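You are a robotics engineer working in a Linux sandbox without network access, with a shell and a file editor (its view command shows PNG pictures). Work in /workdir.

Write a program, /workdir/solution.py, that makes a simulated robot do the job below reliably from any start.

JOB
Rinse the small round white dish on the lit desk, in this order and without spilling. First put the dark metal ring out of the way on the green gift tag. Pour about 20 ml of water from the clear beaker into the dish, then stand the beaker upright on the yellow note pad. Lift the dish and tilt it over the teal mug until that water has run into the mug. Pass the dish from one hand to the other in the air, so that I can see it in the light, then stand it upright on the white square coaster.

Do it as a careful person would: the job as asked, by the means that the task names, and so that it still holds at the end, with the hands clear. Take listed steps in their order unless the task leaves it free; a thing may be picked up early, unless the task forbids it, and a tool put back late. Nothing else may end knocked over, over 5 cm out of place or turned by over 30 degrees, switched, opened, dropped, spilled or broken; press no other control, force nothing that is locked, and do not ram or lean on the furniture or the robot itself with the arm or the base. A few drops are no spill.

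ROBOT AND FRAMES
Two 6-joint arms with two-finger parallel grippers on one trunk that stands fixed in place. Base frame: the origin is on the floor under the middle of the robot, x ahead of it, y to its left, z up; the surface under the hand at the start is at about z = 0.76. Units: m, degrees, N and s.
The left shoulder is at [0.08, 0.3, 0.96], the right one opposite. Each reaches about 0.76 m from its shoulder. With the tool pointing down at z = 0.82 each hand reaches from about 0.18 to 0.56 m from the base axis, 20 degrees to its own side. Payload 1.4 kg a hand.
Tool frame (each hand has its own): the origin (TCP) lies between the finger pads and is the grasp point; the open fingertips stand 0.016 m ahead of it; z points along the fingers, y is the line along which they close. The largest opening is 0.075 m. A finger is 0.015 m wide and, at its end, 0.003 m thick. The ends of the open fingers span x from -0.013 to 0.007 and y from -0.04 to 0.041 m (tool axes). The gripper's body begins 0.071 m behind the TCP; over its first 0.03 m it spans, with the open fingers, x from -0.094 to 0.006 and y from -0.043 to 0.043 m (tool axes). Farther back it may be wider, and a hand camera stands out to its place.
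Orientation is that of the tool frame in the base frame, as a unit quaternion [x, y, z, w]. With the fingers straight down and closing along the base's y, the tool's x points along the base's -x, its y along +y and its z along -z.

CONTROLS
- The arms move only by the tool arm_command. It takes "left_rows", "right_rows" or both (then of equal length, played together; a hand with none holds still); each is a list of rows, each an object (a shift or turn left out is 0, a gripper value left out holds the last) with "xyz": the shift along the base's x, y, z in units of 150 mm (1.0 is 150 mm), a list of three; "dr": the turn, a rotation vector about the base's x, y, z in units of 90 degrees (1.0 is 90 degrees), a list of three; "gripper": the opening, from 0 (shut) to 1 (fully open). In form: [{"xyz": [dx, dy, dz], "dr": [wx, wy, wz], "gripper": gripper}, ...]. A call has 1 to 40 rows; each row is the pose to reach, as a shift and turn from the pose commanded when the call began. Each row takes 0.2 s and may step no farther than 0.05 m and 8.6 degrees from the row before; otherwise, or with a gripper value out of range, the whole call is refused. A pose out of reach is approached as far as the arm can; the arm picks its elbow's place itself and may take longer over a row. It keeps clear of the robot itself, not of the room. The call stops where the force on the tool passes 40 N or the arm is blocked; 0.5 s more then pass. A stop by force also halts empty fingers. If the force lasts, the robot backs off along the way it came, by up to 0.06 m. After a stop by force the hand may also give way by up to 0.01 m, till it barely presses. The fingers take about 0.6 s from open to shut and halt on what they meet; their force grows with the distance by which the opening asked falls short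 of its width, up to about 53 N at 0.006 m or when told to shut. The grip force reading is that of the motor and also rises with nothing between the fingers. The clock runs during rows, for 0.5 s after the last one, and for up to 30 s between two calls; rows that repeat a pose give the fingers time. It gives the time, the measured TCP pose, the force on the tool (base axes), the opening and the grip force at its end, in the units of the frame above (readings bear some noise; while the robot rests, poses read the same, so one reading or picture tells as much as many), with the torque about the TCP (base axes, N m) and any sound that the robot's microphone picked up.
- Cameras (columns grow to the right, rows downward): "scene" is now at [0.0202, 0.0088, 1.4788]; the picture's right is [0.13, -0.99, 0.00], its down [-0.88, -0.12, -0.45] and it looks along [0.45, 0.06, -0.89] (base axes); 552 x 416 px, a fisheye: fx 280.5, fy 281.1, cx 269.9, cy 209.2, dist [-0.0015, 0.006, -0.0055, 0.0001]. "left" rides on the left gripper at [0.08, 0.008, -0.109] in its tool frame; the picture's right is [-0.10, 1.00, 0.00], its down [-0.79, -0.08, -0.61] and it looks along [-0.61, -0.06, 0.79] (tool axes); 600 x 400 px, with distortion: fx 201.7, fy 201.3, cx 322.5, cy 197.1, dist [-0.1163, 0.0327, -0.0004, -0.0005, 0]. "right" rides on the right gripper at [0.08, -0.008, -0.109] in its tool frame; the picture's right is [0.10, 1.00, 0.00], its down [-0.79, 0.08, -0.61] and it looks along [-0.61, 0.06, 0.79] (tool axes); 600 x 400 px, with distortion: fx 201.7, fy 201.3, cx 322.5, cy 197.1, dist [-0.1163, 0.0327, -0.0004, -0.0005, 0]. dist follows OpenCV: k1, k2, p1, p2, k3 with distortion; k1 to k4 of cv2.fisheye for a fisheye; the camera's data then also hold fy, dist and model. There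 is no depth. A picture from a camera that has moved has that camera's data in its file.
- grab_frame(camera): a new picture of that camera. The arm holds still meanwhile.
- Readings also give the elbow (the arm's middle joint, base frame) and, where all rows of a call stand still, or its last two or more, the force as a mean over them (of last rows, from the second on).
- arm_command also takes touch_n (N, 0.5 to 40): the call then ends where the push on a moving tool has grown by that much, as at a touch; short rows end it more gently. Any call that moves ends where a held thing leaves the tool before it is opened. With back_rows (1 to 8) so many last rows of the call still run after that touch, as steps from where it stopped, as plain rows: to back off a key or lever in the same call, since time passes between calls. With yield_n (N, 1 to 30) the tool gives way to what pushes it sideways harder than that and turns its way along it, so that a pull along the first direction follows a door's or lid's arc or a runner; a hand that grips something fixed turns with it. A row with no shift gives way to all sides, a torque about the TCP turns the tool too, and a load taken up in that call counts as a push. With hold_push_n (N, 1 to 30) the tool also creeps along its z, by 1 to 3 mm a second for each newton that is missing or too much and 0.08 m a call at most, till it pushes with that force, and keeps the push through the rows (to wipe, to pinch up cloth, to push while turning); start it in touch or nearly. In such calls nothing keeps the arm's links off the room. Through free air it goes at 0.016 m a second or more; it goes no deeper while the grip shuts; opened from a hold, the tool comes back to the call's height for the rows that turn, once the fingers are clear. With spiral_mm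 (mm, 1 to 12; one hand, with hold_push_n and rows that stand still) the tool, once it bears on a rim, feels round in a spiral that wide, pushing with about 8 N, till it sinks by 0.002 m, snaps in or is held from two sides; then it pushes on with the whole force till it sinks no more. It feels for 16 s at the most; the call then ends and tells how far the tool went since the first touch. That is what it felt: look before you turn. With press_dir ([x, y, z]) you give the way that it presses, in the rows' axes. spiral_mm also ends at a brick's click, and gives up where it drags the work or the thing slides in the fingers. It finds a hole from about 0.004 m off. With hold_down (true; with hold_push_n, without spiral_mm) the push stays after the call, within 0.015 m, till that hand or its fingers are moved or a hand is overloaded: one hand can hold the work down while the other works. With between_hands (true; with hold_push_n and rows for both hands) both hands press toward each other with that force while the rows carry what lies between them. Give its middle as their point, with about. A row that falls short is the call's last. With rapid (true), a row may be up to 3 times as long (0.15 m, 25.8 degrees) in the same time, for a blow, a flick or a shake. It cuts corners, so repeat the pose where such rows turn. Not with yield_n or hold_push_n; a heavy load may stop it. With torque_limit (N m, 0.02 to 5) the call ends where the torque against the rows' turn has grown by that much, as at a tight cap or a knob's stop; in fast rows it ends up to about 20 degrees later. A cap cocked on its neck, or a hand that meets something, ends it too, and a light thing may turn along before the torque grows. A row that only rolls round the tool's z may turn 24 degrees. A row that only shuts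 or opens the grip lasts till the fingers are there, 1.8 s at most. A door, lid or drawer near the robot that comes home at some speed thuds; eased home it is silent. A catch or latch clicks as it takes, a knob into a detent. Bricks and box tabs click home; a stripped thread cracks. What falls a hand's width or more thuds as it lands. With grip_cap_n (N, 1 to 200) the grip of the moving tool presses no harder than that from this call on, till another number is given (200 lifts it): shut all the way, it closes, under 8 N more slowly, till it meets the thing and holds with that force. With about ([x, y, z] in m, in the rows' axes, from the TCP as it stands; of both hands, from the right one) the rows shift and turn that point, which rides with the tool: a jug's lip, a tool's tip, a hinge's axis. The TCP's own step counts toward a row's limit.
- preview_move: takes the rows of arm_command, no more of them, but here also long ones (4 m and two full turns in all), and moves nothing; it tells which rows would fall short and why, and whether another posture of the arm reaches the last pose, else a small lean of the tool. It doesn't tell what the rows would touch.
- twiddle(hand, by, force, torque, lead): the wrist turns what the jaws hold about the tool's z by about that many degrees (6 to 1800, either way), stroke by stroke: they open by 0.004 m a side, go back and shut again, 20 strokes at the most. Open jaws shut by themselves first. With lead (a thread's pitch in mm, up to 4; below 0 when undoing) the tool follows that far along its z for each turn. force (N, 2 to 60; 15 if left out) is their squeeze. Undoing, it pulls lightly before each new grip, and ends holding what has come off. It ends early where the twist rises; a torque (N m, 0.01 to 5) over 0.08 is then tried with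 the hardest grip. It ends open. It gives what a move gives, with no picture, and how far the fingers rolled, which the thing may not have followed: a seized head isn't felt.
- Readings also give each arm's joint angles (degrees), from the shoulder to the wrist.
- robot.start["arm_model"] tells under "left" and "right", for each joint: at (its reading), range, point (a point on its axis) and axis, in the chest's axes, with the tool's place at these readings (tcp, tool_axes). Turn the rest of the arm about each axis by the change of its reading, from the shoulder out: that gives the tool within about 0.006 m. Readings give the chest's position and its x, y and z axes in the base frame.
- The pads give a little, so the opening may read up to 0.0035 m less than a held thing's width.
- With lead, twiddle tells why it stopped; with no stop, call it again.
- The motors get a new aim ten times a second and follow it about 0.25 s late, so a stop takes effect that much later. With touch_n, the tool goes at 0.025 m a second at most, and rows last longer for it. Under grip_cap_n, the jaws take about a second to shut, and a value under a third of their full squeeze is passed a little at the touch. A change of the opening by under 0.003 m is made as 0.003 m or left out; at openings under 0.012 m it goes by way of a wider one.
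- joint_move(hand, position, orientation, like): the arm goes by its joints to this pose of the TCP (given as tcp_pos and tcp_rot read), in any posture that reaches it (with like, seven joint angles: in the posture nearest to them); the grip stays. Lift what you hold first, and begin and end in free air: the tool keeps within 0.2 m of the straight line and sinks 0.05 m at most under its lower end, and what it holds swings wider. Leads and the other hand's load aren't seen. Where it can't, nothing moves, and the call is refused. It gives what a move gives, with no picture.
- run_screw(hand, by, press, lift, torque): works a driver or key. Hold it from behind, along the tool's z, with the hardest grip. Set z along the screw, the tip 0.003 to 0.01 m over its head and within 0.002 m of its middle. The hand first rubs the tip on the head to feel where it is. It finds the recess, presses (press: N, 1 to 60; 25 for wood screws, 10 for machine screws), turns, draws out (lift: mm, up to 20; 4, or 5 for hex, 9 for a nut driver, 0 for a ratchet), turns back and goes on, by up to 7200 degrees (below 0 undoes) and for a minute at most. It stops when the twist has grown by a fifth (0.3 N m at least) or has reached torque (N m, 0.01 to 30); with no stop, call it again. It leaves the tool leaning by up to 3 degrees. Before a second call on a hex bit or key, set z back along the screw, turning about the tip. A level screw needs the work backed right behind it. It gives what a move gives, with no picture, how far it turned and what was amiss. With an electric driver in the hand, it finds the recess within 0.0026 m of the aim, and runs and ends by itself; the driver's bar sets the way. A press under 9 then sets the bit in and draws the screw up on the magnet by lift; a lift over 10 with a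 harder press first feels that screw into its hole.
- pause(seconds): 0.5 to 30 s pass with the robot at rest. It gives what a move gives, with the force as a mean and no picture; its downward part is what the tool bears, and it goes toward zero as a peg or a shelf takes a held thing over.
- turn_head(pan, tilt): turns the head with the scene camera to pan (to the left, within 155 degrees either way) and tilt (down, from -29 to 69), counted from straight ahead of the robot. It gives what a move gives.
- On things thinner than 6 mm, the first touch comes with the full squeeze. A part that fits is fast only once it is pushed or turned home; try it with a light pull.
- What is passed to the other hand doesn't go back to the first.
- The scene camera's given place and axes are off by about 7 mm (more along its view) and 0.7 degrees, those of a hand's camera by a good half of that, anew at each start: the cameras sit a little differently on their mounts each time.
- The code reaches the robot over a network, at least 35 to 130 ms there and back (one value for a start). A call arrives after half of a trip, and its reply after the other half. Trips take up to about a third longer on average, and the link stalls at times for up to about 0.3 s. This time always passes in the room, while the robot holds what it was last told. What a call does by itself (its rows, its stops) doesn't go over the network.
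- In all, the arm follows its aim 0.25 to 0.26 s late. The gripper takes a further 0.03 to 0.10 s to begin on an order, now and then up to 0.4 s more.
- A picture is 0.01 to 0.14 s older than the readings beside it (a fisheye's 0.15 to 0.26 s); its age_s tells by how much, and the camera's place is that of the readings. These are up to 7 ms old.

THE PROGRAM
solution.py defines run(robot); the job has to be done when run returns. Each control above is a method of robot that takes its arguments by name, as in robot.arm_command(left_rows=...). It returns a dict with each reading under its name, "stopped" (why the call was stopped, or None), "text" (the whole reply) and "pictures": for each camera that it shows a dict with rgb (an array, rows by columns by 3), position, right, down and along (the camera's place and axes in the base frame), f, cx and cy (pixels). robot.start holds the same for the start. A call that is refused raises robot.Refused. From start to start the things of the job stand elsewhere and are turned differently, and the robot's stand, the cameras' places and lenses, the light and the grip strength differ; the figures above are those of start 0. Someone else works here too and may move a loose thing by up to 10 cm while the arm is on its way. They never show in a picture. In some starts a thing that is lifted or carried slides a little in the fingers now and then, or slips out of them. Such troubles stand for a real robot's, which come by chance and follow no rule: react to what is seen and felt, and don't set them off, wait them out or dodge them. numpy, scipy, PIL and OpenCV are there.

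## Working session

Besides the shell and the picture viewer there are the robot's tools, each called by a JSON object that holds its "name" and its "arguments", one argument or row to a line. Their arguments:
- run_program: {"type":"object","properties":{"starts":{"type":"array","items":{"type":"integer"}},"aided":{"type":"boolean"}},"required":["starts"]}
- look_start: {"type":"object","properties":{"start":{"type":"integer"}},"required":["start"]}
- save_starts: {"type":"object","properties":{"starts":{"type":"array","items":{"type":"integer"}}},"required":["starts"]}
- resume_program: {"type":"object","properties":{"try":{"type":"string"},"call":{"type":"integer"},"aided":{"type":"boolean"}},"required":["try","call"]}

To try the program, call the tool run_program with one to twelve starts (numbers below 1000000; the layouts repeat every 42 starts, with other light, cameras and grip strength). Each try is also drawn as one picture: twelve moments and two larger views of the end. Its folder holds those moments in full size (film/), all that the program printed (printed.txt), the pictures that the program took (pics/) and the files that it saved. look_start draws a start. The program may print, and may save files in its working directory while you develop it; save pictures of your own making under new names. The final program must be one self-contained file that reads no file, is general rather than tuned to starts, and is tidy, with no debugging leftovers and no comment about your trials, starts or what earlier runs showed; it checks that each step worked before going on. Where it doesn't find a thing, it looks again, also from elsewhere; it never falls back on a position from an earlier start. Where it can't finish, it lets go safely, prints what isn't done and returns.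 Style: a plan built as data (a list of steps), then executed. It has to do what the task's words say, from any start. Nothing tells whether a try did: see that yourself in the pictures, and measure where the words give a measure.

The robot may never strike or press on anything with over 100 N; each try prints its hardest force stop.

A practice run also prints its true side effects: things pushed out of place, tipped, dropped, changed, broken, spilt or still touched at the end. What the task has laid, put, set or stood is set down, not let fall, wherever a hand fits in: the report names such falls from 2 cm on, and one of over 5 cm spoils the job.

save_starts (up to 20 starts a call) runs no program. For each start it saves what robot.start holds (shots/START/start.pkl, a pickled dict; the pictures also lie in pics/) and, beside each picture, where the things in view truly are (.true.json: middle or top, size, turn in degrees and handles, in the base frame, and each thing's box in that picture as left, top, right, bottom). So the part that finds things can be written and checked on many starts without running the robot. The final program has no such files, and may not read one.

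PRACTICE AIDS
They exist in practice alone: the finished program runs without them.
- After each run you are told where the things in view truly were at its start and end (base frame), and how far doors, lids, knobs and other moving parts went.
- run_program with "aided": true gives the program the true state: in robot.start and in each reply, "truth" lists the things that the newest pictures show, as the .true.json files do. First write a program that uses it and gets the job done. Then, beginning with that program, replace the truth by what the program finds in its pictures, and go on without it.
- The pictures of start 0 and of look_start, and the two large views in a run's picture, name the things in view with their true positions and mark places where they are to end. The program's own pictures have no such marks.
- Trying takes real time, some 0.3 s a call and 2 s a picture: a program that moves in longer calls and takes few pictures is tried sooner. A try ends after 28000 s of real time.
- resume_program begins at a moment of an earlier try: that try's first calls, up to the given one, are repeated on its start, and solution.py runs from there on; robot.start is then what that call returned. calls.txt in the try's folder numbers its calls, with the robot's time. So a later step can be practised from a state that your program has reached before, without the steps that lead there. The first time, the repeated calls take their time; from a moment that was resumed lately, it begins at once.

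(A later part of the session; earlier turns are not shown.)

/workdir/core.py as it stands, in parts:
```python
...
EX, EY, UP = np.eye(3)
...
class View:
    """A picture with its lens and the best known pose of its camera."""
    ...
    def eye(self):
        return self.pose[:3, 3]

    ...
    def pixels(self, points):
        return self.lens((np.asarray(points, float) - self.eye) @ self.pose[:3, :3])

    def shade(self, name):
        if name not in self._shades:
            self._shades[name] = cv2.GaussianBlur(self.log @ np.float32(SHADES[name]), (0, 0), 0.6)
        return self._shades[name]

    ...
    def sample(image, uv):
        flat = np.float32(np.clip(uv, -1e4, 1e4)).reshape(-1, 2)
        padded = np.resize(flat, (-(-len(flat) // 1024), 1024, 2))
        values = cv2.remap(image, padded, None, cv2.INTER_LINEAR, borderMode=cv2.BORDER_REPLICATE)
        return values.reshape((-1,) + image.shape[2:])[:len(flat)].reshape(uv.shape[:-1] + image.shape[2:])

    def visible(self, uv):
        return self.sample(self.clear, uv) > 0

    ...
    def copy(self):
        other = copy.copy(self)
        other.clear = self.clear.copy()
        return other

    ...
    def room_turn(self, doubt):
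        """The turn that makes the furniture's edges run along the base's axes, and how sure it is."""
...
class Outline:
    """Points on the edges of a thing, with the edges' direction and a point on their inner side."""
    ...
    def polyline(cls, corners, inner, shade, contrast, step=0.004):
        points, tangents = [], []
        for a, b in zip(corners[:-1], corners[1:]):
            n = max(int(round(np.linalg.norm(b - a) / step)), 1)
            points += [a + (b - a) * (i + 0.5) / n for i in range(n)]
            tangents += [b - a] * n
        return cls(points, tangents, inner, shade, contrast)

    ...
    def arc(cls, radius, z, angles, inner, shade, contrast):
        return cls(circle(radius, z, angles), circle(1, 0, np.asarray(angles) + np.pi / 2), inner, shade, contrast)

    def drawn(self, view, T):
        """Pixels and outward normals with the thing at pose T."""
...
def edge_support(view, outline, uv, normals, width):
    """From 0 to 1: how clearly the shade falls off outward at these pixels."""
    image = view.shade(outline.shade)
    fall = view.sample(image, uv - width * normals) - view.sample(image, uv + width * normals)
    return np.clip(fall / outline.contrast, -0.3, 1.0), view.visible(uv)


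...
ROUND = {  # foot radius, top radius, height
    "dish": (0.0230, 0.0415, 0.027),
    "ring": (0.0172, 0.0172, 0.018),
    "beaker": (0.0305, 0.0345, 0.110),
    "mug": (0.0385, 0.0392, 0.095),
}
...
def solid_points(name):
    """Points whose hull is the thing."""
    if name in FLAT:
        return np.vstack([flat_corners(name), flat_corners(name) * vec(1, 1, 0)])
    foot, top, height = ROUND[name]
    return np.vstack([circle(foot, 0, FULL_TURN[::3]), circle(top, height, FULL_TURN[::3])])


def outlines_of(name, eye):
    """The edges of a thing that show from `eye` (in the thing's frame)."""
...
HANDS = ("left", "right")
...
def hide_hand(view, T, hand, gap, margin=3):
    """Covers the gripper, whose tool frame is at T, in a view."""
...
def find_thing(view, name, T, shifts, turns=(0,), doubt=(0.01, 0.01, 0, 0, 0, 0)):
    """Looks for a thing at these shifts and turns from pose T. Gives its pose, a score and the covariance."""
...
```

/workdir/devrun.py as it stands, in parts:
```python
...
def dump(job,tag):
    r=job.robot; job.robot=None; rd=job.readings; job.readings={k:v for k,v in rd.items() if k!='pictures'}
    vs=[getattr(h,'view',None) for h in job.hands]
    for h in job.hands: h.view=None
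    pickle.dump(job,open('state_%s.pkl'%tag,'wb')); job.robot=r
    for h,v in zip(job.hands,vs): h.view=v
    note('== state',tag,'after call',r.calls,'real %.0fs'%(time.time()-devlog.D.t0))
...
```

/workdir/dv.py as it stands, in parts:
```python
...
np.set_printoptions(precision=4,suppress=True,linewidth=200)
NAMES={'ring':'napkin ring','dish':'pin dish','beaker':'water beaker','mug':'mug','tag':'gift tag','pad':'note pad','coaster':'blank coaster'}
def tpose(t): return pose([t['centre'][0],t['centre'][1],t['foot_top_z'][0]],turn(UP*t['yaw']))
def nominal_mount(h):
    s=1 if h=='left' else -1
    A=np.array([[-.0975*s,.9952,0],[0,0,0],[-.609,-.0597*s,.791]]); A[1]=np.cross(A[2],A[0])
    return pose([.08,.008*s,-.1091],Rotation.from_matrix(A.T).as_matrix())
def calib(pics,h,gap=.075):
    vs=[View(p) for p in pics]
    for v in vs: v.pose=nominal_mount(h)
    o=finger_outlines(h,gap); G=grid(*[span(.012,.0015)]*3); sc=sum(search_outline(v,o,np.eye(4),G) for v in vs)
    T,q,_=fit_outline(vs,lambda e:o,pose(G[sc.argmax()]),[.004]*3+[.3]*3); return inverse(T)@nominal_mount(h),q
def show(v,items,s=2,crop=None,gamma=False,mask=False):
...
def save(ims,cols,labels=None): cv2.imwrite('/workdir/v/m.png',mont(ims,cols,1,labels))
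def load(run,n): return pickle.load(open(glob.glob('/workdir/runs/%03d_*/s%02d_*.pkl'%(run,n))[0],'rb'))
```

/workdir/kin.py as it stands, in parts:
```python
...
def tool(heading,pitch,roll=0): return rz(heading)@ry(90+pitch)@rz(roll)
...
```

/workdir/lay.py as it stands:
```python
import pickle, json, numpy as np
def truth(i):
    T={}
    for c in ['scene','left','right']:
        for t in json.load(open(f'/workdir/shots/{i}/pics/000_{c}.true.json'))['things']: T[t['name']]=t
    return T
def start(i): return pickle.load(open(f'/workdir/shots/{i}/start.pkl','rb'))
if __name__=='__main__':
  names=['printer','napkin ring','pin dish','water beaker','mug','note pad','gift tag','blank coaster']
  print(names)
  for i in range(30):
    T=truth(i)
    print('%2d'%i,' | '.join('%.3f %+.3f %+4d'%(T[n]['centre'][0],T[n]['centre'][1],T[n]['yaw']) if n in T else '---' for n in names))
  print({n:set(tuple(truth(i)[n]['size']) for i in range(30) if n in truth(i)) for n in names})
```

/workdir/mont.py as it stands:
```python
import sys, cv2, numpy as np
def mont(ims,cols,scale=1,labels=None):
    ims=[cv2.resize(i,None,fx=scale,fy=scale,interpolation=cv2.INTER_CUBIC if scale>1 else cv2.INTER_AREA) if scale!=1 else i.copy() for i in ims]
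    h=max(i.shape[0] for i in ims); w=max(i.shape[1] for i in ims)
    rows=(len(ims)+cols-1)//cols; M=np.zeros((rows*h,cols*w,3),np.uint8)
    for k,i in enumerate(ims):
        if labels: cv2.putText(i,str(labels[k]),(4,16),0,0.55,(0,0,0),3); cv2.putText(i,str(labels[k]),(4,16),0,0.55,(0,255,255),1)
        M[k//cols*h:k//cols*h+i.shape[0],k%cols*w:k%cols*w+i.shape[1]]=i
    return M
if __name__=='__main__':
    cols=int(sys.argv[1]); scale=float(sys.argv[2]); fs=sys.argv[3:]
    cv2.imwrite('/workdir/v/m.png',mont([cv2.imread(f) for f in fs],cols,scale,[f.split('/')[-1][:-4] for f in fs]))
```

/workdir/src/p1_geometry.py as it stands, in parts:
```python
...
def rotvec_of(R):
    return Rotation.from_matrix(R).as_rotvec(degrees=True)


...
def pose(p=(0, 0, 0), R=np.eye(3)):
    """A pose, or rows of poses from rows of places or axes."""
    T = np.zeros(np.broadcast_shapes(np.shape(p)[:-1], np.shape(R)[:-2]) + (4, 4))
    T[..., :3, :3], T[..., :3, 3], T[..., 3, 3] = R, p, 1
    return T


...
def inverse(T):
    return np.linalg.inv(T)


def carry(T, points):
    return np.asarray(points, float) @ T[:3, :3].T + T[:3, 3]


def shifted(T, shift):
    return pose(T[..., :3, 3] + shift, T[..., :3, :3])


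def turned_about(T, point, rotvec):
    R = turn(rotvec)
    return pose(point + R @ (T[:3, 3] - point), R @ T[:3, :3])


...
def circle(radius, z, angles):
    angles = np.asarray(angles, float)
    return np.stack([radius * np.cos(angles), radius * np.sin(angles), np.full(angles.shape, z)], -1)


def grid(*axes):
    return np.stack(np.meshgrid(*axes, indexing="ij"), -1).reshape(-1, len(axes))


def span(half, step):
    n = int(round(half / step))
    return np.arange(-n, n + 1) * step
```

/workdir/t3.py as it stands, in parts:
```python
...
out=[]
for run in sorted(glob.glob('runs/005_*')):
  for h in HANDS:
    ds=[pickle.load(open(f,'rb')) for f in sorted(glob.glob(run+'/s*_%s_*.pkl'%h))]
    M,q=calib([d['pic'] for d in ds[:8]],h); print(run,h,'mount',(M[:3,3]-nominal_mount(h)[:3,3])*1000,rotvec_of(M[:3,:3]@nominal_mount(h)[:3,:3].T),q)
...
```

```bash
cd /workdir && cut -c1-190 runs/006_start2/log.txt; cd runs/006_start2; ls k*.jpg | tr '\n' ' '
```

```text
===== find_everything
drive left 2.6 to [0.27 0.36 0.97] off [-0.1  0.8  0.7] [ 0.3 -0.3 -0.2] bias [ 0.19  0.31 -0.09  0.1   0.1   0.45] gap 0.075
drive right 5.3 to [ 0.27 -0.36  0.97] off [-1.1 -0.6  1.3] [-0.2 -0.3 -0.1] bias [ 0.2   0.58 -0.08 -0.13 -0.02  0.13] gap 0.075
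desk [ 0.4101 -0.1958 -0.0001] fit 0.88 [-0.6227 -0.0679 -0.1292]
survey mug score 0.81 [ 0.5429 -0.1535  0.76  ] 
survey dish score 1.00 [0.4801 0.0321 0.76  ] 
survey beaker score 0.80 [0.482  0.1718 0.76  ] 
survey ring score 1.00 [0.4812 0.0323 0.764 ] 
survey pad score 1.00 [0.5765 0.1653 0.76  ] 
survey tag score 1.04 [0.5867 0.0492 0.76  ] 
survey coaster score 1.00 [ 0.6923 -0.0938  0.76  ] 
  > k001_scene
== state find_everything after call 5 real 7s
===== calibrate left
path left free 0.040
drive left 12.7 to [0.438 0.059 0.87 ] off [-0.9 -0.  -2.7] [0.2 0.6 0.3] bias [ 0.16 -0.21  0.2  -0.24  0.13  0.15] gap 0.075
path left free 0.041
drive left 15.7 to [0.4313 0.043  0.87  ] off [-0.5  0.6  0. ] [ 0.2 -0.   0.2] bias [ 0.09 -0.19  0.17 -0.38 -0.15  0.04] gap 0.075
path left free 0.042
drive left 19.8 to [0.4464 0.069  0.93  ] off [-0.5 -1.5 -0.6] [-0.  -0.5 -0.3] bias [-0.17  0.03 -0.37  0.36 -0.25  0.18] gap 0.075
mount left [ 3.5 -4.9 -2.4] [ 0.23 -0.11 -0.16] fit 0.85
look left turn [-1.39 -1.    0.76] sd [0.24 0.12 0.13] doubt 3.2 True
  > k002_left_dish
spot left dish score 1.00 off [-6.8 -2.6  0.8] sd [0.4 0.4 0.6]
look left turn [-0.2   0.26 -0.02] sd [0.22 0.13 0.12] doubt 0.6 True
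  > k003_left_dish
spot left dish score 1.00 off [ 0.8  1.6 -0.7] sd [0.4 0.3 0.5]
look left turn [ 0.25 -0.07 -0.4 ] sd [0.14 0.15 0.15] doubt 0.6 True
  > k004_left_dish
spot left dish score 1.00 off [-0.3  0.9  1.7] sd [0.5 0.3 0.8]
path left free 0.045
drive left 24.3 to [0.27 0.36 0.97] off [-0.7  0.6  3.1] [ 0.4 -0.4  0.3] bias [-0.2   0.61 -0.06  0.01 -0.61  0.01] gap 0.075
== state calibrate_left after call 12 real 20s
===== calibrate right
path right free 0.042
drive right 28.4 to [0.4405 0.001  0.87  ] off [-2.3  0.4 -5.1] [-0.3  0.5  0.2] bias [ 0.03  0.14 -0.42  0.05  0.08  0.16] gap 0.075
path right free 0.054
drive right 32.4 to [0.4323 0.0163 0.87  ] off [ 1.1 -0.2 -0.8] [-0.2  0.2 -0.1] bias [ 0.11 -0.17  0.01 -0.29  0.03  0.15] gap 0.075
path right free 0.055
drive right 38.3 to [ 0.4499 -0.0081  0.87  ] off [-0.1  0.8  1.3] [ 0.2  0.1 -0.1] bias [ 0.07 -0.11  0.2  -0.44  0.12 -0.08] gap 0.075
mount right [-1.7  2.4 -1.6] [-0.23 -0.16 -0.05] fit 0.76
look right turn [ 2.68 -2.98 -0.7 ] sd [0.26 0.2  0.13] doubt 3.1 True
  > k005_right_dish
spot right dish score 1.00 off [ 1.7 -2.6  3.8] sd [0.4 0.4 0.6]
look right turn [-0.21 -0.36 -0.23] sd [0.12 0.15 0.14] doubt 0.9 True
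  > k006_right_dish
spot right dish score 1.00 off [-0.7  0.  -1.5] sd [0.6 0.2 0.5]
look right turn [-0.36 -0.52  0.03] sd [0.14 0.16 0.15] doubt 0.6 True
  > k007_right_dish
spot right dish score 1.00 off [ 2.  -3.  -0.4] sd [0.2 0.5 0.6]
path right free 0.066
drive right 43.9 to [ 0.27 -0.36  0.97] off [ 1.9 -0.9  2.1] [-0.3 -0.8 -0. ] bias [ 0.14  0.13  0.28  0.04  0.19 -0.07] gap 0.075
== state calibrate_right after call 19 real 37s
===== take ring
plan ring left 39 0.05 2.62 -27.433979766615856
plan ring left 42 0.04 0.84 -27.433979766615856
plan ring left 46 0.04 0.43 -27.433979766615856
plan ring left 52 0.04 0.28 -27.433979766615856
plan ring right 39 0.06 2.62 33.27139749798918
plan ring right 42 0.04 0.82 33.27139749798918
plan ring right 46 0.02 0.47 38.27139749798918
plan ring right 52 0.02 0.32 38.27139749798918
path left free 0.032
drive left 48.2 to [0.464  0.0413 0.8791] off [-1.2  2.9 -4.4] [-0.1  1.1  0.3] bias [ 0.27  0.21 -0.12 -0.45  0.05 -0.26] gap 0.045
look left turn [-0.3   0.05  0.14] sd [0.17 0.14 0.16] doubt 0.6 True
  > k008_left_dish
spot left dish score 1.00 off [-0.2 -1.  -1.1] sd [0.4 0.3 0.4]
  > k009_left_ring
spot left ring score 0.82 off [-3.6  0.7  3.8] sd [1.1 0.7 1.1]
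drive left 50.8 to [0.4747 0.0349 0.8133] off [ 1.3 -1.7  0.1] [ 0.2 -0.4 -0.5] bias [ 0.11 -0.02  0.16 -0.24 -0.06  0.25] gap 0.045
look left turn [-0.16  0.02 -0.06] sd [0.25 0.13 0.16] doubt 0.6 True
  > k010_left_dish
spot left dish score 1.00 off [ 1.2 -0.5 -1.5] sd [0.4 0.3 0.3]
  > k011_left_ring
spot left ring score 0.92 off [-0.8  0.6  1.5] sd [1.4 0.9 0.7]
drive left 52.7 to [0.4749 0.0348 0.8133] off [-1.  -0.2 -1. ] [-0.1  0.3 -0. ] bias [ 0.09 -0.1   0.15 -0.36  0.13  0.11] gap 0.045
drive left 55.0 to [0.4749 0.0348 0.7883] off [1.2 0.5 1.8] [-0.1 -0.3  0. ] bias [ 0.21  0.15 -0.   -0.1   0.14  0.26] gap 0.045
drive left 56.6 to [0.4749 0.0348 0.7883] off [ 0.4 -1.3  1.8] [-0.1 -0.2  0.4] bias [ 0.04  0.28  0.21 -0.3  -0.22 -0.2 ] gap 0.045
drive left 58.3 to [0.4749 0.0348 0.7883] off [2.  0.5 1.5] [-0.2 -0.4 -0.2] bias [ 0.25  0.42  0.11  0.16 -0.02  0.21] gap 0.0449
drive left 59.9 to [0.4749 0.0348 0.7883] off [ 0.8 -1.7  1.3] [-0.1 -0.6  0.2] bias [ 0.01  0.5   0.01  0.68 -0.44  0.03] gap 0.0449
look left turn [-0.04 -0.15 -0.06] sd [0.2  0.15 0.14] doubt 0.6 True
  > k012_left_ring
spot left ring score 1.00 off [-1.7  0.6  0.5] sd [1.5 1.  0.5]
grip left 0 -> 0.0345 54.0 [0.4756 0.0328 0.7894] [-3.6, 3.0, 2.2]
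drive left 64.2 to [0.4756 0.0328 0.8294] off [-4.2  3.2 -9.2] [0.7 1.4 0.1] bias [ 0.1  -0.32 -0.33  0.31 -0.29 -0.11] gap 0.0345
look left turn [-0.07  0.12 -0.07] sd [0.22 0.14 0.16] doubt 0.6 True
  > k013_held
== state take_ring after call 32 real 61s
===== set_down ring tag
path left free 0.013
drive left 67.7 to [0.581  0.0495 0.8264] off [-1.5 -1.8  2. ] [-0.   0.2 -0.5] bias [-0.05 -0.11 -0.15 -0.2   0.    0.09] gap 0.0334
look left turn [-0.08  0.13 -0.12] sd [0.16 0.19 0.33] doubt 0.6 True
  > k014_left_tag
spot left tag score 1.00 off [2.5 0.8 0.3] sd [0.4 0.2 0.3]
drive left 70.5 to [0.5821 0.05   0.7944] off [-1.3  0.8 -0.1] [-0.1  0.1  0.2] bias [-0.03  0.21 -0.77  0.07 -0.02 -0.12] gap 0.0334
drive left 72.1 to [0.5821 0.05   0.7944] off [ 0.7  1.  -0.9] [0.2 0.  0.1] bias [ 0.04  0.01 -0.56 -0.03 -0.15 -0.01] gap 0.0334
drive left 73.8 to [0.5821 0.05   0.7944] off [ 0.6 -3.2  1. ] [-0.4 -0.2 -0.1] bias [-0.15 -0.12 -0.18  0.01  0.02 -0.23] gap 0.0334
drive left 75.4 to [0.5821 0.05   0.7944] off [ 0.2  1.8 -1.4] [ 0.2 -0.1 -0.2] bias [-0.02 -0.12 -0.59  0.47 -0.04  0.17] gap 0.0334
look left turn [-0.07  0.1  -0.16] sd [0.2  0.17 0.44] doubt 0.6 True
  > k015_left_tag
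spot left tag score 1.02 off [ 0.6 -0.2  0.6] sd [0.4 0.2 0.2]
  > k016_held
drive left 77.6 to [0.5821 0.05   0.7844] off [-1.4 -0.8  2.8] [0.1 0.1 0. ] bias [-0.02 -0.12 -0.59  0.47 -0.04  0.17] gap 0.0334
look left turn [0.19 0.01 0.01] sd [0.19 0.16 0.47] doubt 0.6 True
  > k017_held
grip left 0.045 -> 0.0454 0.1 [0.5812 0.0499 0.7875] [0.3, -0.4, -0.1]
drive left 82.2 to [0.5692 0.0534 0.8782] off [ 0.2  1.1 -0.2] [0.  0.1 0.4] bias [ 0.07 -0.18 -0.46  0.24 -0.17 -0.08] gap 0.0454
look left turn [-0.1   0.02  0.3 ] sd [0.12 0.16 0.2 ] doubt 0.6 True
  > k018_left_ring
spot left ring score 0.56 off [-0.3 -2.   0.7] sd [1.2 0.5 1.2]
== state set_down_ring_tag after call 44 real 85s
===== take beaker
plan beaker left 28 0.055 1.80 0.30 -6.89821389904246
plan beaker left 28 0.065 1.03 0.09 -6.89821389904246
plan beaker left 33 0.055 1.82 0.06 -16.89821389904246
plan beaker left 33 0.065 1.44 0.04 -16.89821389904246
plan beaker left 38 0.055 3.31 0.03 -16.89821389904246
plan beaker left 38 0.065 1.90 0.03 -16.89821389904246
path left free 0.029
drive left 86.0 to [0.3996 0.1818 0.845 ] off [ 0.8 -0.8 -0.7] [ 0.   0.2 -0.5] bias [ 0.26 -0.44 -0.21  0.14  0.45  0.21] gap 0.075
look left turn [-0.01  0.04 -0.22] sd [0.08 0.19 0.13] doubt 0.6 True
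  > k019_left_beaker
spot left beaker score 0.62 off [-1.4 -0.9 -0.5] sd [0.5 0.3 0.2]
drive left 88.3 to [0.4289 0.1776 0.83  ] off [ 1.4 -1.3  0.8] [ 0.1  0.1 -0.1] bias [ 0.16 -0.35  0.34 -0.64  0.45  0.3 ] gap 0.075
look left turn [0.15 0.23 0.09] sd [0.08 0.17 0.13] doubt 0.6 True
  > k020_left_beaker
spot left beaker score 0.61 off [ 0.8 -0.7 -0.3] sd [0.4 0.3 0.2]
drive left 91.7 to [0.4835 0.1709 0.825 ] off [-0.8  0.2  2.6] [-0.4 -0.7  0.2] bias [ 0.08  0.04 -0.33  0.36  0.21  0.07] gap 0.075
drive left 93.3 to [0.4835 0.1709 0.825 ] off [-0.6  0.3 -1.8] [ 0.3  0.3 -0.1] bias [ 0.06 -0.14 -0.29  0.17  0.19  0.25] gap 0.075
drive left 95.0 to [0.4835 0.1709 0.825 ] off [-0.1 -0.4  1.7] [-0.5 -0.3  0. ] bias [ 0.1   0.12 -0.54  0.51  0.37 -0.05] gap 0.075
drive left 96.6 to [0.4835 0.1709 0.825 ] off [ 1.1 -1.  -0.1] [0.2 0.2 0.1] bias [-0.07  0.01  0.02 -0.2   0.08 -0.13] gap 0.075
look left turn [ 0.07 -0.14  0.05] sd [0.1  0.21 0.2 ] doubt 0.6 True
  > k021_left_beaker
spot left beaker score 0.91 off [-6.7  1.8  3.7] sd [0.5 0.2 0.3]
grip left 0 -> 0.0685 53.4 [0.4862 0.1692 0.8233] [-4.3, 1.2, 1.7]
drive left 101.0 to [0.4862 0.1692 0.8633] off [-11.    4.4 -17.3] [ 1.4  3.3 -0. ] bias [-0.11 -0.92 -0.82 -2.06  0.04 -0.06] gap 0.0685
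look left turn [0.11 0.42 0.24] sd [0.1  0.21 0.19] doubt 0.6 True
  > k022_held
== state take_beaker after call 56 real 104s
k001_scene.jpg k002_left_dish.jpg k003_left_dish.jpg k004_left_dish.jpg k005_right_dish.jpg k006_right_dish.jpg k007_right_dish.jpg k008_left_dish.jpg k009_left_ring.jpg k010_left_dish.jpg k011_left_ring.jpg k012_left_ring.jpg k013_held.jpg k014_left_tag.jpg k015_left_tag.jpg k016_held.jpg k017_held.jpg k018_left_ring.jpg k019_left_beaker.jpg k020_left_beaker.jpg k021_left_beaker.jpg k022_held.jpg 
```

```bash
cd /workdir && R=runs/006_start2; python3 mont.py 3 0.55 $R/k009*.jpg $R/k012*.jpg $R/k013*.jpg $R/k020*.jpg $R/k021*.jpg $R/k022*.jpg
```

```text
(no output)
```

View /workdir/v/m.png

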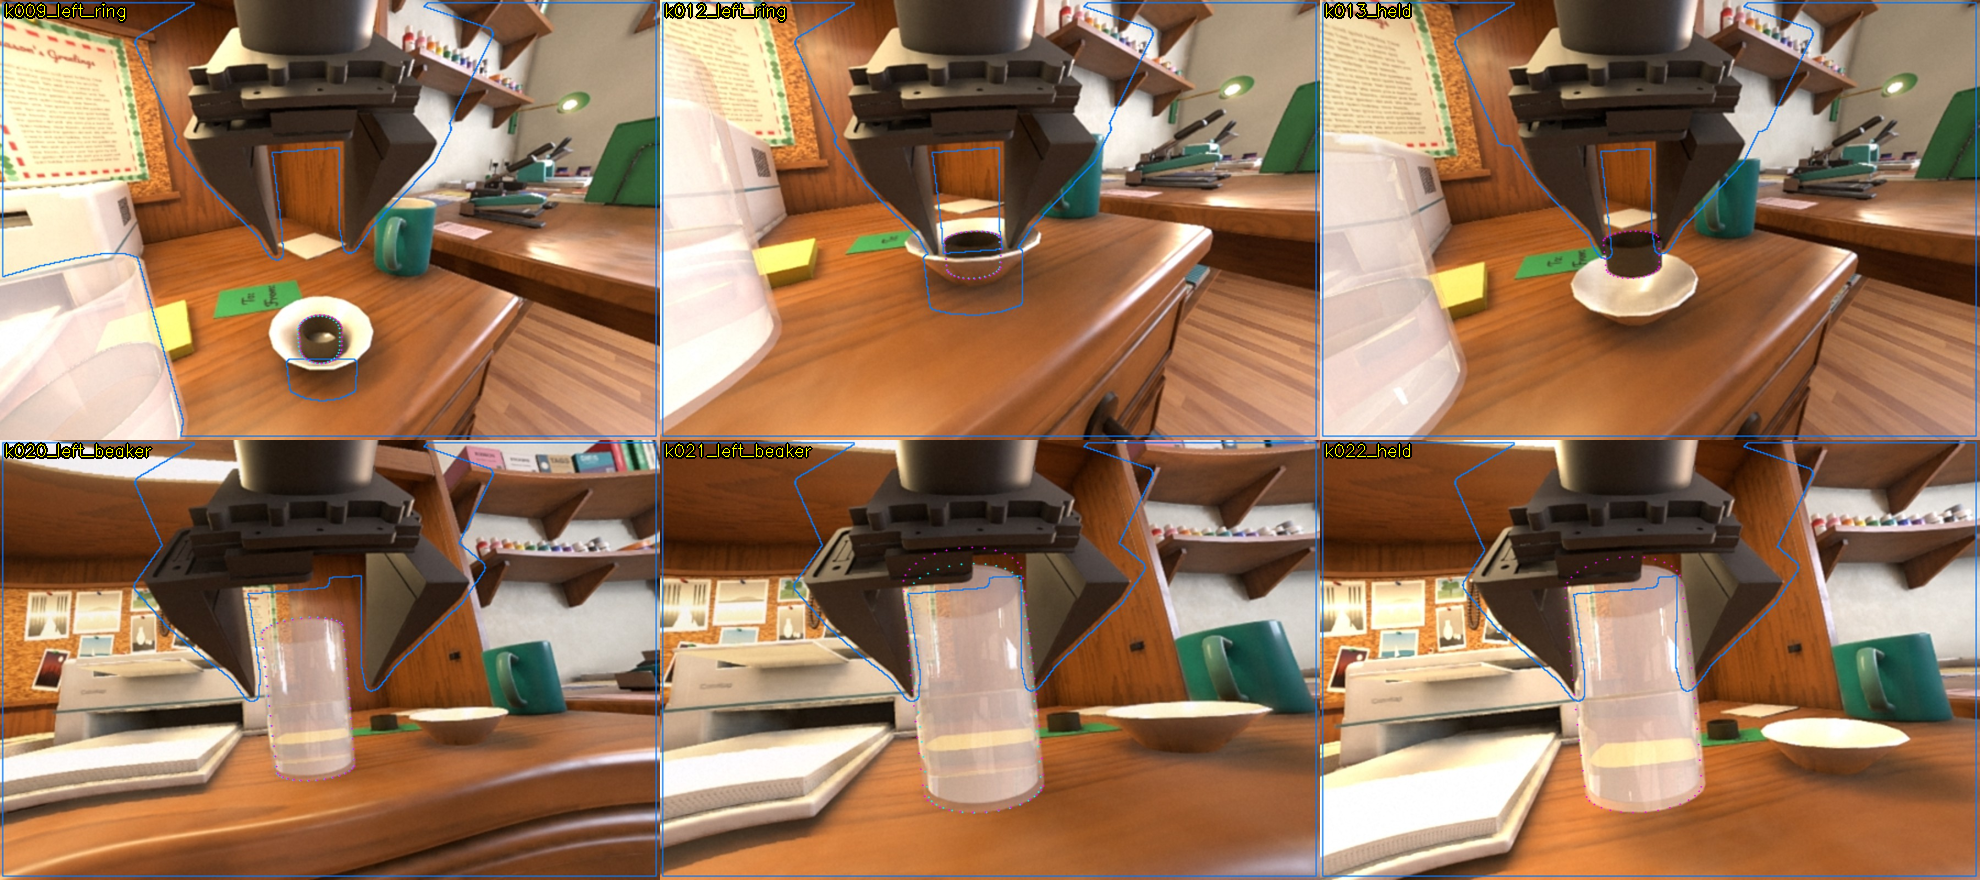

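```bash
cd /workdir && cat >> dv.py <<'E'
def kload(run,n):
    d=pickle.load(open(glob.glob('/workdir/runs/%03d_*/k%03d_*.pkl'%(run,n))[0],'rb')); v=View.__new__(View); v.__dict__.update(d['view']); v.log=np.log(v.rgb.astype(np.float32)+12); d['view']=v; return d
def zoom(v,c,w,h,s,flip=True,stretch=None,items=()):
    im=show(v,items,s,(c[0]-w//2,c[1]-h//2,w,h))
    if stretch: lo,hi=stretch; im=np.uint8(np.clip((im.astype(float)-lo)*255/(hi-lo),0,255))
    return im[::-1,::-1].copy() if flip else im
E
python3 - <<'E'
from dv import *
ims=[]
for n in(20,21,22):
    d=kload(6,n); v=d['view']; T=d['items'][0][1]; ims.append(zoom(v,v.pixels(carry(T,[0,0,.05])),160,260,3.6,stretch=(70,235)))
save(ims,3)
E
```

```text
(no output)
```

View /workdir/v/m.png

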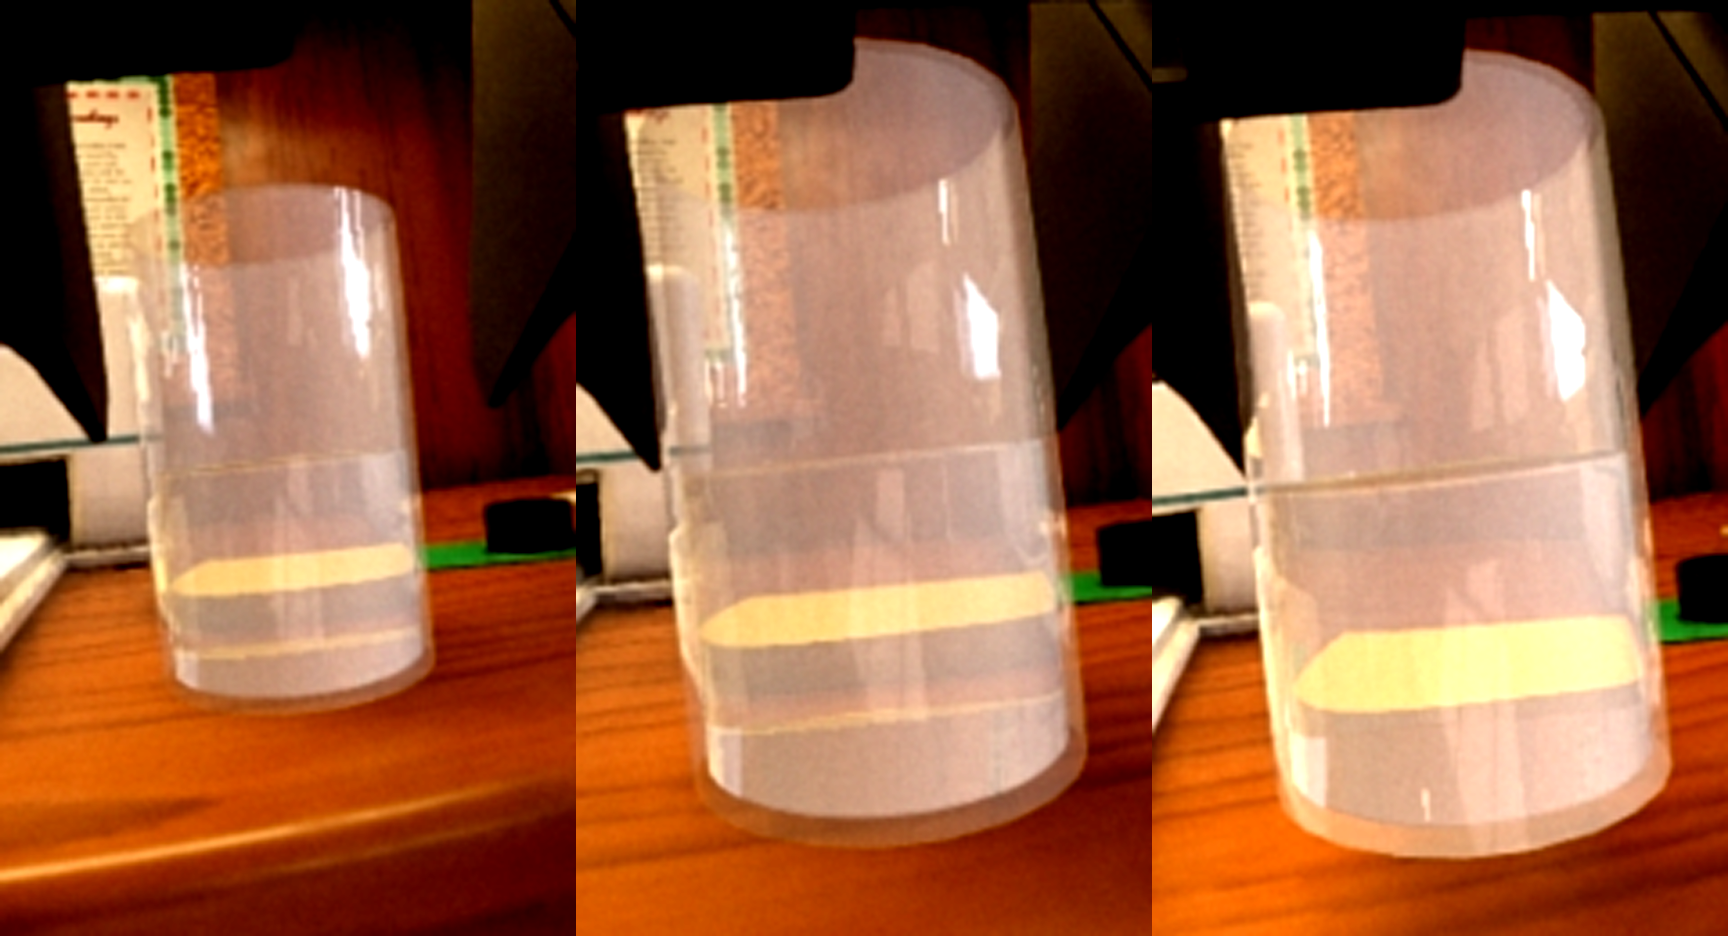

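```bash
cd /workdir && cat t3.py | head -30; cat > t8.py <<'E'
from dv import *
VS=[]
for run in sorted(glob.glob('runs/005_*')):
  for h in HANDS:
    fs=sorted(glob.glob(run+'/s*_%s_*.pkl'%h)); ds=[pickle.load(open(f,'rb')) for f in fs]; M,_=calib([d['pic'] for d in ds[:8]],h)
    for d in ds:
        v=View(d['pic']); v.pose=v.pose@inverse(nominal_mount(h))@M; hide_hand(v,v.pose@inverse(M),h,.075); R,C=v.room_turn(3); tool=v.pose@inverse(M)
        v.pose=turned_about(tool,tool[:3,3],rotvec_of(R))@M
        T=tpose(d['truth']['pin dish']); F,q,_=find_thing(v,'dish',T,grid(span(.03,.002),span(.03,.002),[0]),doubt=(.01,.01,.01,0,0,0))
        if q<.9: continue
        v.pose[:3,3]-=F[:3,3]-T[:3,3]; m=tpose(d['truth']['mug']); m[:3,3]=carry(m,[-.019,0,0]); v._shades={}; v.log=None
        VS.append((v.__dict__,dict(beaker=tpose(d['truth']['water beaker']),mug=m,dish=T,ring=tpose(d['truth']['napkin ring']))))
pickle.dump(VS,open('vs.pkl','wb')); print(len(VS))
E
python3 t8.py; cat > t9.py <<'E'
from dv import *
VS=[]
for d,t in pickle.load(open('vs.pkl','rb')):
    v=View.__new__(View); v.__dict__.update(d); v.log=np.log(v.rgb.astype(np.float32)+12); VS.append((v,t))
for name,shade in(('beaker','pale'),('mug','green'),('ring','dark')):
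  print(name); rs=ROUND[name][1]+span(.006,.0002); H=ROUND[name][2]
  for z in np.linspace(.1,.9,5)*H:
    pr=[]
    for v,t in VS:
        c=t[name][:3,3]; e=v.eye-c; f=np.arctan2(e[1],e[0]); dist=np.hypot(*e[:2])
        if dist>.28 or dist<.08: continue
        for s in(1,-1):
            a=f+s*np.arccos(rs/dist); P=c+np.c_[rs*np.cos(a),rs*np.sin(a),np.full(len(rs),z)]; uv=v.pixels(P)
            if v.visible(uv).all(): pr.append(v.sample(v.shade(shade),uv))
    pr=np.mean(pr,0); f=pr[:-8]-pr[8:]; print(' z %.3f r %.4f fall %.2f'%(z,rs[4+f.argmax()],f.max()),f[::4].round(2))
  for z0,side in((0,0),(H,np.pi)):
    pr=[]; zs=z0+span(.008,.0002); r=ROUND[name][1]
    for v,t in VS:
        c=t[name][:3,3]; e=v.eye-c; f=np.arctan2(e[1],e[0])+side; dist=np.hypot(*e[:2])
        if dist>.28 or dist<.08 or e[2]<H+.01: continue
        uv=v.pixels(c+np.c_[np.tile(circle(r,0,f)[:2],(len(zs),1)),zs])
        if v.visible(uv).all(): pr.append(v.sample(v.shade(shade if z0==0 else 'pale' if name!='ring' else 'dark'),uv))
    pr=np.mean(pr,0); f=abs(pr[:-8]-pr[8:]); print(' end z %.4f (r %.4f) fall %.2f'%(zs[4+f.argmax()],r,f.max()),f[::4].round(2))
E
python3 t9.py
```

```text
from dv import *
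out=[]
for run in sorted(glob.glob('runs/005_*')):
  for h in HANDS:
    ds=[pickle.load(open(f,'rb')) for f in sorted(glob.glob(run+'/s*_%s_*.pkl'%h))]
    M,q=calib([d['pic'] for d in ds[:8]],h); print(run,h,'mount',(M[:3,3]-nominal_mount(h)[:3,3])*1000,rotvec_of(M[:3,:3]@nominal_mount(h)[:3,:3].T),q)
    for d in ds:
        v=View(d['pic']); read=v.pose@inverse(nominal_mount(h)); v.pose=read@M; hide_hand(v,read,h,.075)
        R,C=v.room_turn(4); v.pose[:3,:3]=R@v.pose[:3,:3]
        n='dish'; T=tpose(d['truth'][NAMES[n]]); G=grid(*[span(.024,.003)]*3); sc=search_outline(v,outlines_of(n,carry(inverse(T),v.eye)),T,G,3)
        T2,q=fit_outline([v],lambda e:outlines_of(n,e),shifted(T,G[sc.argmax()]),[.02]*3+[0]*3); v.pose[:3,3]-=(T2-T)[:3,3]
        true=v.pose@inverse(M); qr=joints_for(h,read)[0][0]; qt=joints_for(h,true)[0][0]
        out.append(dict(run=run,h=h,read=read,true=true,q=qr,qt=qt,fit=q,sd=np.sqrt(np.linalg.eigvalsh(C)).max(),eye=v.eye.copy(),cmd=d['read']['cmd'],M=M,dish=T[:3,3]))
        if run.endswith('4'): print(qr.round(0),'dq',(qt-qr).round(1),'dp',((true-read)[:3,3]*1000).round(1),'rot',rotvec_of(R).round(1),'%.2f %.2f'%(q,out[-1]['sd']))
pickle.dump(out,open('cal.pkl','wb'))
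126
beaker
 z 0.011 r 0.0313 fall 0.13 [0.1  0.12 0.13 0.13 0.12 0.11 0.1  0.09 0.08 0.05 0.03 0.02 0.01 0.01]
 z 0.033 r 0.0323 fall 0.14 [0.08 0.1  0.12 0.14 0.14 0.14 0.13 0.12 0.11 0.09 0.05 0.03 0.01 0.01]
 z 0.055 r 0.0345 fall 0.11 [0.07 0.08 0.08 0.09 0.09 0.1  0.11 0.11 0.1  0.08 0.05 0.02 0.01 0.01]
 z 0.077 r 0.0369 fall 0.07 [0.02 0.02 0.03 0.04 0.04 0.03 0.03 0.04 0.05 0.06 0.06 0.04 0.01 0.01]
 z 0.099 r 0.0371 fall 0.05 [0.01 0.01 0.01 0.01 0.01 0.01 0.01 0.02 0.04 0.05 0.05 0.04 0.02 0.01]
 end z 0.0028 (r 0.0345) fall 0.09 [0.   0.   0.   0.   0.01 0.01 0.01 0.02 0.03 0.05 0.06 0.08 0.09 0.09 0.08 0.08 0.08 0.08 0.08]
 end z 0.1110 (r 0.0345) fall 0.10 [0.   0.   0.   0.   0.   0.01 0.01 0.03 0.05 0.07 0.09 0.09 0.07 0.05 0.03 0.01 0.   0.   0.01]
mug
 z 0.010 r 0.0378 fall 0.20 [0.14 0.15 0.17 0.18 0.2  0.2  0.19 0.16 0.11 0.07 0.04 0.02 0.01 0.  ]
 z 0.029 r 0.0384 fall 0.21 [0.12 0.15 0.16 0.18 0.19 0.21 0.21 0.19 0.14 0.09 0.06 0.04 0.02 0.01]
 z 0.048 r 0.0390 fall 0.22 [0.11 0.13 0.15 0.17 0.19 0.21 0.22 0.21 0.17 0.12 0.07 0.05 0.03 0.02]
 z 0.067 r 0.0392 fall 0.24 [0.09 0.11 0.14 0.17 0.19 0.22 0.23 0.23 0.19 0.14 0.09 0.05 0.02 0.01]
 z 0.086 r 0.0398 fall 0.28 [-0.06 -0.05 -0.02  0.01  0.04  0.13  0.23  0.28  0.26  0.2   0.13  0.09  0.06  0.03]
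 end z 0.0068 (r 0.0392) fall 0.23 [0.   0.   0.   0.   0.   0.   0.01 0.01 0.02 0.03 0.04 0.06 0.08 0.11 0.15 0.19 0.22 0.23 0.23]
 end z 0.0964 (r 0.0392) fall 0.22 [0.   0.   0.01 0.01 0.01 0.02 0.02 0.   0.04 0.12 0.2  0.22 0.15 0.07 0.01 0.01 0.02 0.02 0.02]
ring
 z 0.002 r 0.0172 fall 0.18 [-0.05 -0.04 -0.03  0.01  0.06  0.13  0.18  0.18  0.14  0.1   0.1   0.12  0.14  0.15]
 z 0.005 r 0.0172 fall 0.18 [-0.05 -0.05 -0.03 -0.01  0.04  0.12  0.17  0.17  0.12  0.08  0.08  0.1   0.12  0.14]
 z 0.009 r 0.0172 fall 0.19 [-0.04 -0.03 -0.02 -0.    0.04  0.11  0.18  0.18  0.12  0.08  0.07  0.09  0.11  0.12]
 z 0.013 r 0.0172 fall 0.22 [-0.02  0.01  0.05  0.06  0.06  0.12  0.2   0.21  0.15  0.08  0.06  0.07  0.09  0.1 ]
 z 0.016 r 0.0174 fall 0.26 [-0.    0.07  0.14  0.17  0.14  0.15  0.22  0.26  0.19  0.1   0.06  0.06  0.08  0.09]
 end z 0.0010 (r 0.0172) fall 0.20 [0.03 0.03 0.02 0.02 0.02 0.03 0.06 0.1  0.14 0.17 0.2  0.2  0.16 0.12 0.08 0.05 0.04 0.03 0.02]
 end z 0.0198 (r 0.0172) fall 0.38 [0.02 0.02 0.02 0.02 0.03 0.04 0.07 0.11 0.18 0.26 0.34 0.38 0.36 0.29 0.19 0.11 0.06 0.04 0.02]
```

```bash
cd /workdir && cat > t9.py <<'E'
from dv import *
VS=[]
for d,t in pickle.load(open('vs.pkl','rb')):
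    v=View.__new__(View); v.__dict__.update(d); v.log=np.log(v.rgb.astype(np.float32)+12); VS.append((v,t))
ims=[]
for name in('beaker','mug'):
  c=[(np.linalg.norm(v.eye-t[name][:3,3]-[0,0,.05]),i) for i,(v,t) in enumerate(VS) if v.visible(v.pixels(carry(t[name],solid_points(name)))).all()]
  for dist,i in sorted(c)[:8:2]:
    v,t=VS[i]; T=t[name]; r=.036 if name=='beaker' else .039; H=ROUND[name][2]; uv=v.pixels(carry(T,solid_points(name))); w=int(np.ptp(uv,axis=0).max()*1.25)
    ROUND[name]=(r,r,H); im=zoom(v,(uv.min(0)+uv.max(0))/2,w,w,3,items=[(name,T)]); ims.append(cv2.resize(im,(480,480),interpolation=cv2.INTER_AREA))
save(ims,4)
E
python3 t9.py
```

```text
(no output)
```

View /workdir/v/m.png

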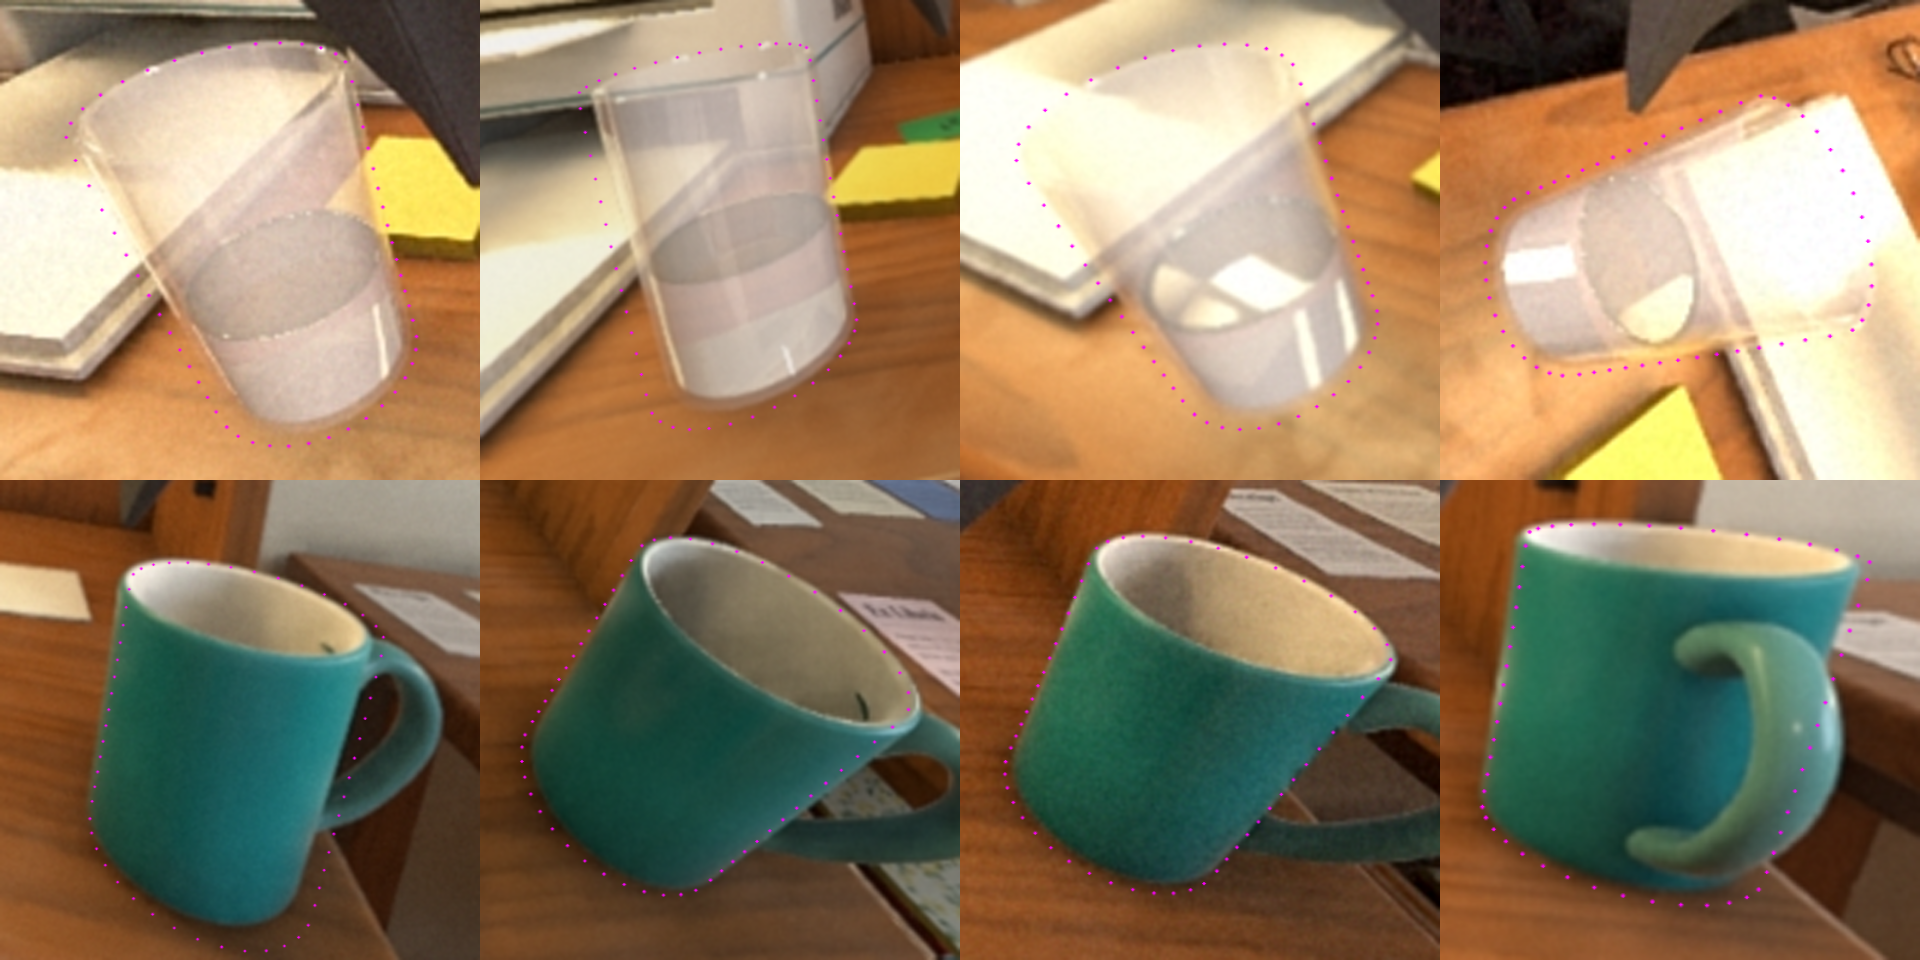

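```bash
cd /workdir && cat > t9.py <<'E'
from dv import *
from scipy.optimize import minimize
ds=[kload(6,n) for n in(19,20,21)]; T0=ds[2]['items'][0][1]; print(T0[:3,3])
def outl(p,eye):
    foot,top,H,rw,zw,rw2=p
    ROUND['beaker']=(foot,top,H); o=outlines_of('beaker',eye)
    f=np.arctan2(eye[1],eye[0]); half=np.arccos(top/np.hypot(*eye[:2]))
    o.append(Outline.arc(rw,zw,f+half*np.linspace(-.9,.9,15),UP*.05,'pale',.1))
    o.append(Outline.arc(top,H,f+np.pi+(np.pi-half)*np.linspace(-.9,.9,15),UP*.05,'white',.1))
    o+= [Outline.polyline(np.array([circle(rw,zw,a),circle(rw2,.04,a)]),UP*.02,'white',.1) for a in(f-half,f+half)]
    return o
def cost(x):
    p=x[:6]/1000; c=0
    for i,d in enumerate(ds):
        T=shifted(T0,np.r_[x[6:8],0]/1000+x[8+3*i:11+3*i]/1000); v=d['view']
        for o in outl(p,carry(inverse(T),v.eye)):
            uv,n=o.drawn(v,T); s,seen=edge_support(v,o,uv,n,.9); c-=(s*seen).sum()
    return c+2*np.sum(x[8:]**2)
best=[]
for f,t in((32,34),(33,34),(34,34),(33,35),(32,36),(34,36)):
    r=minimize(cost,np.r_[f,t,110,f-2,3.5,f-1.5,np.zeros(11)],method='Powell',options=dict(maxiter=5,direc=np.eye(17)*.3)); print(round(r.fun,1),r.x.round(1)); best.append((r.fun,r.x))
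x=min(best,key=lambda b:b[0])[1]; ims=[]
for i,d in enumerate(ds):
    T=shifted(T0,np.r_[x[6:8],0]/1000+x[8+3*i:11+3*i]/1000); v=d['view']; ims.append(zoom(v,v.pixels(carry(T,[0,0,.05])),160,250,3.6,stretch=(50,255),items=[(outl(x[:6]/1000,carry(inverse(T),v.eye)),T)]))
save(ims,3)
E
python3 t9.py
```

```text
[0.4815 0.1711 0.76  ]
-227.8 [ 32.2  35.2 109.9  30.2   3.4  33.7   0.8   0.9  -0.1   0.3  -0.    0.1   0.1   0.1   0.1  -0.6   0.4]
-226.7 [ 31.9  34.7 109.9  29.9   3.7  33.8   0.2   1.    0.    0.3  -0.2   0.1  -0.2   0.    0.1  -0.5   0.3]
-232.8 [ 32.8  34.5 109.9  33.2   1.2  34.3   1.2   0.2   0.1   0.6  -0.1   0.    0.2   0.1   0.   -0.4   0.5]
-227.3 [ 32.1  34.7 109.9  30.    3.6  33.9   0.5   0.7   0.    0.5  -0.2  -0.    0.1  -0.   -0.   -0.4   0.3]
-227.7 [ 32.3  34.7 110.   30.1   3.5  33.9   0.8   0.7  -0.    0.4  -0.1   0.1   0.    0.1   0.   -0.5   0.4]
-234.5 [ 32.2  35.  110.   32.9   1.4  33.5   0.9   0.8   0.    0.4  -0.    0.    0.1   0.1   0.   -0.4   0.4]
```

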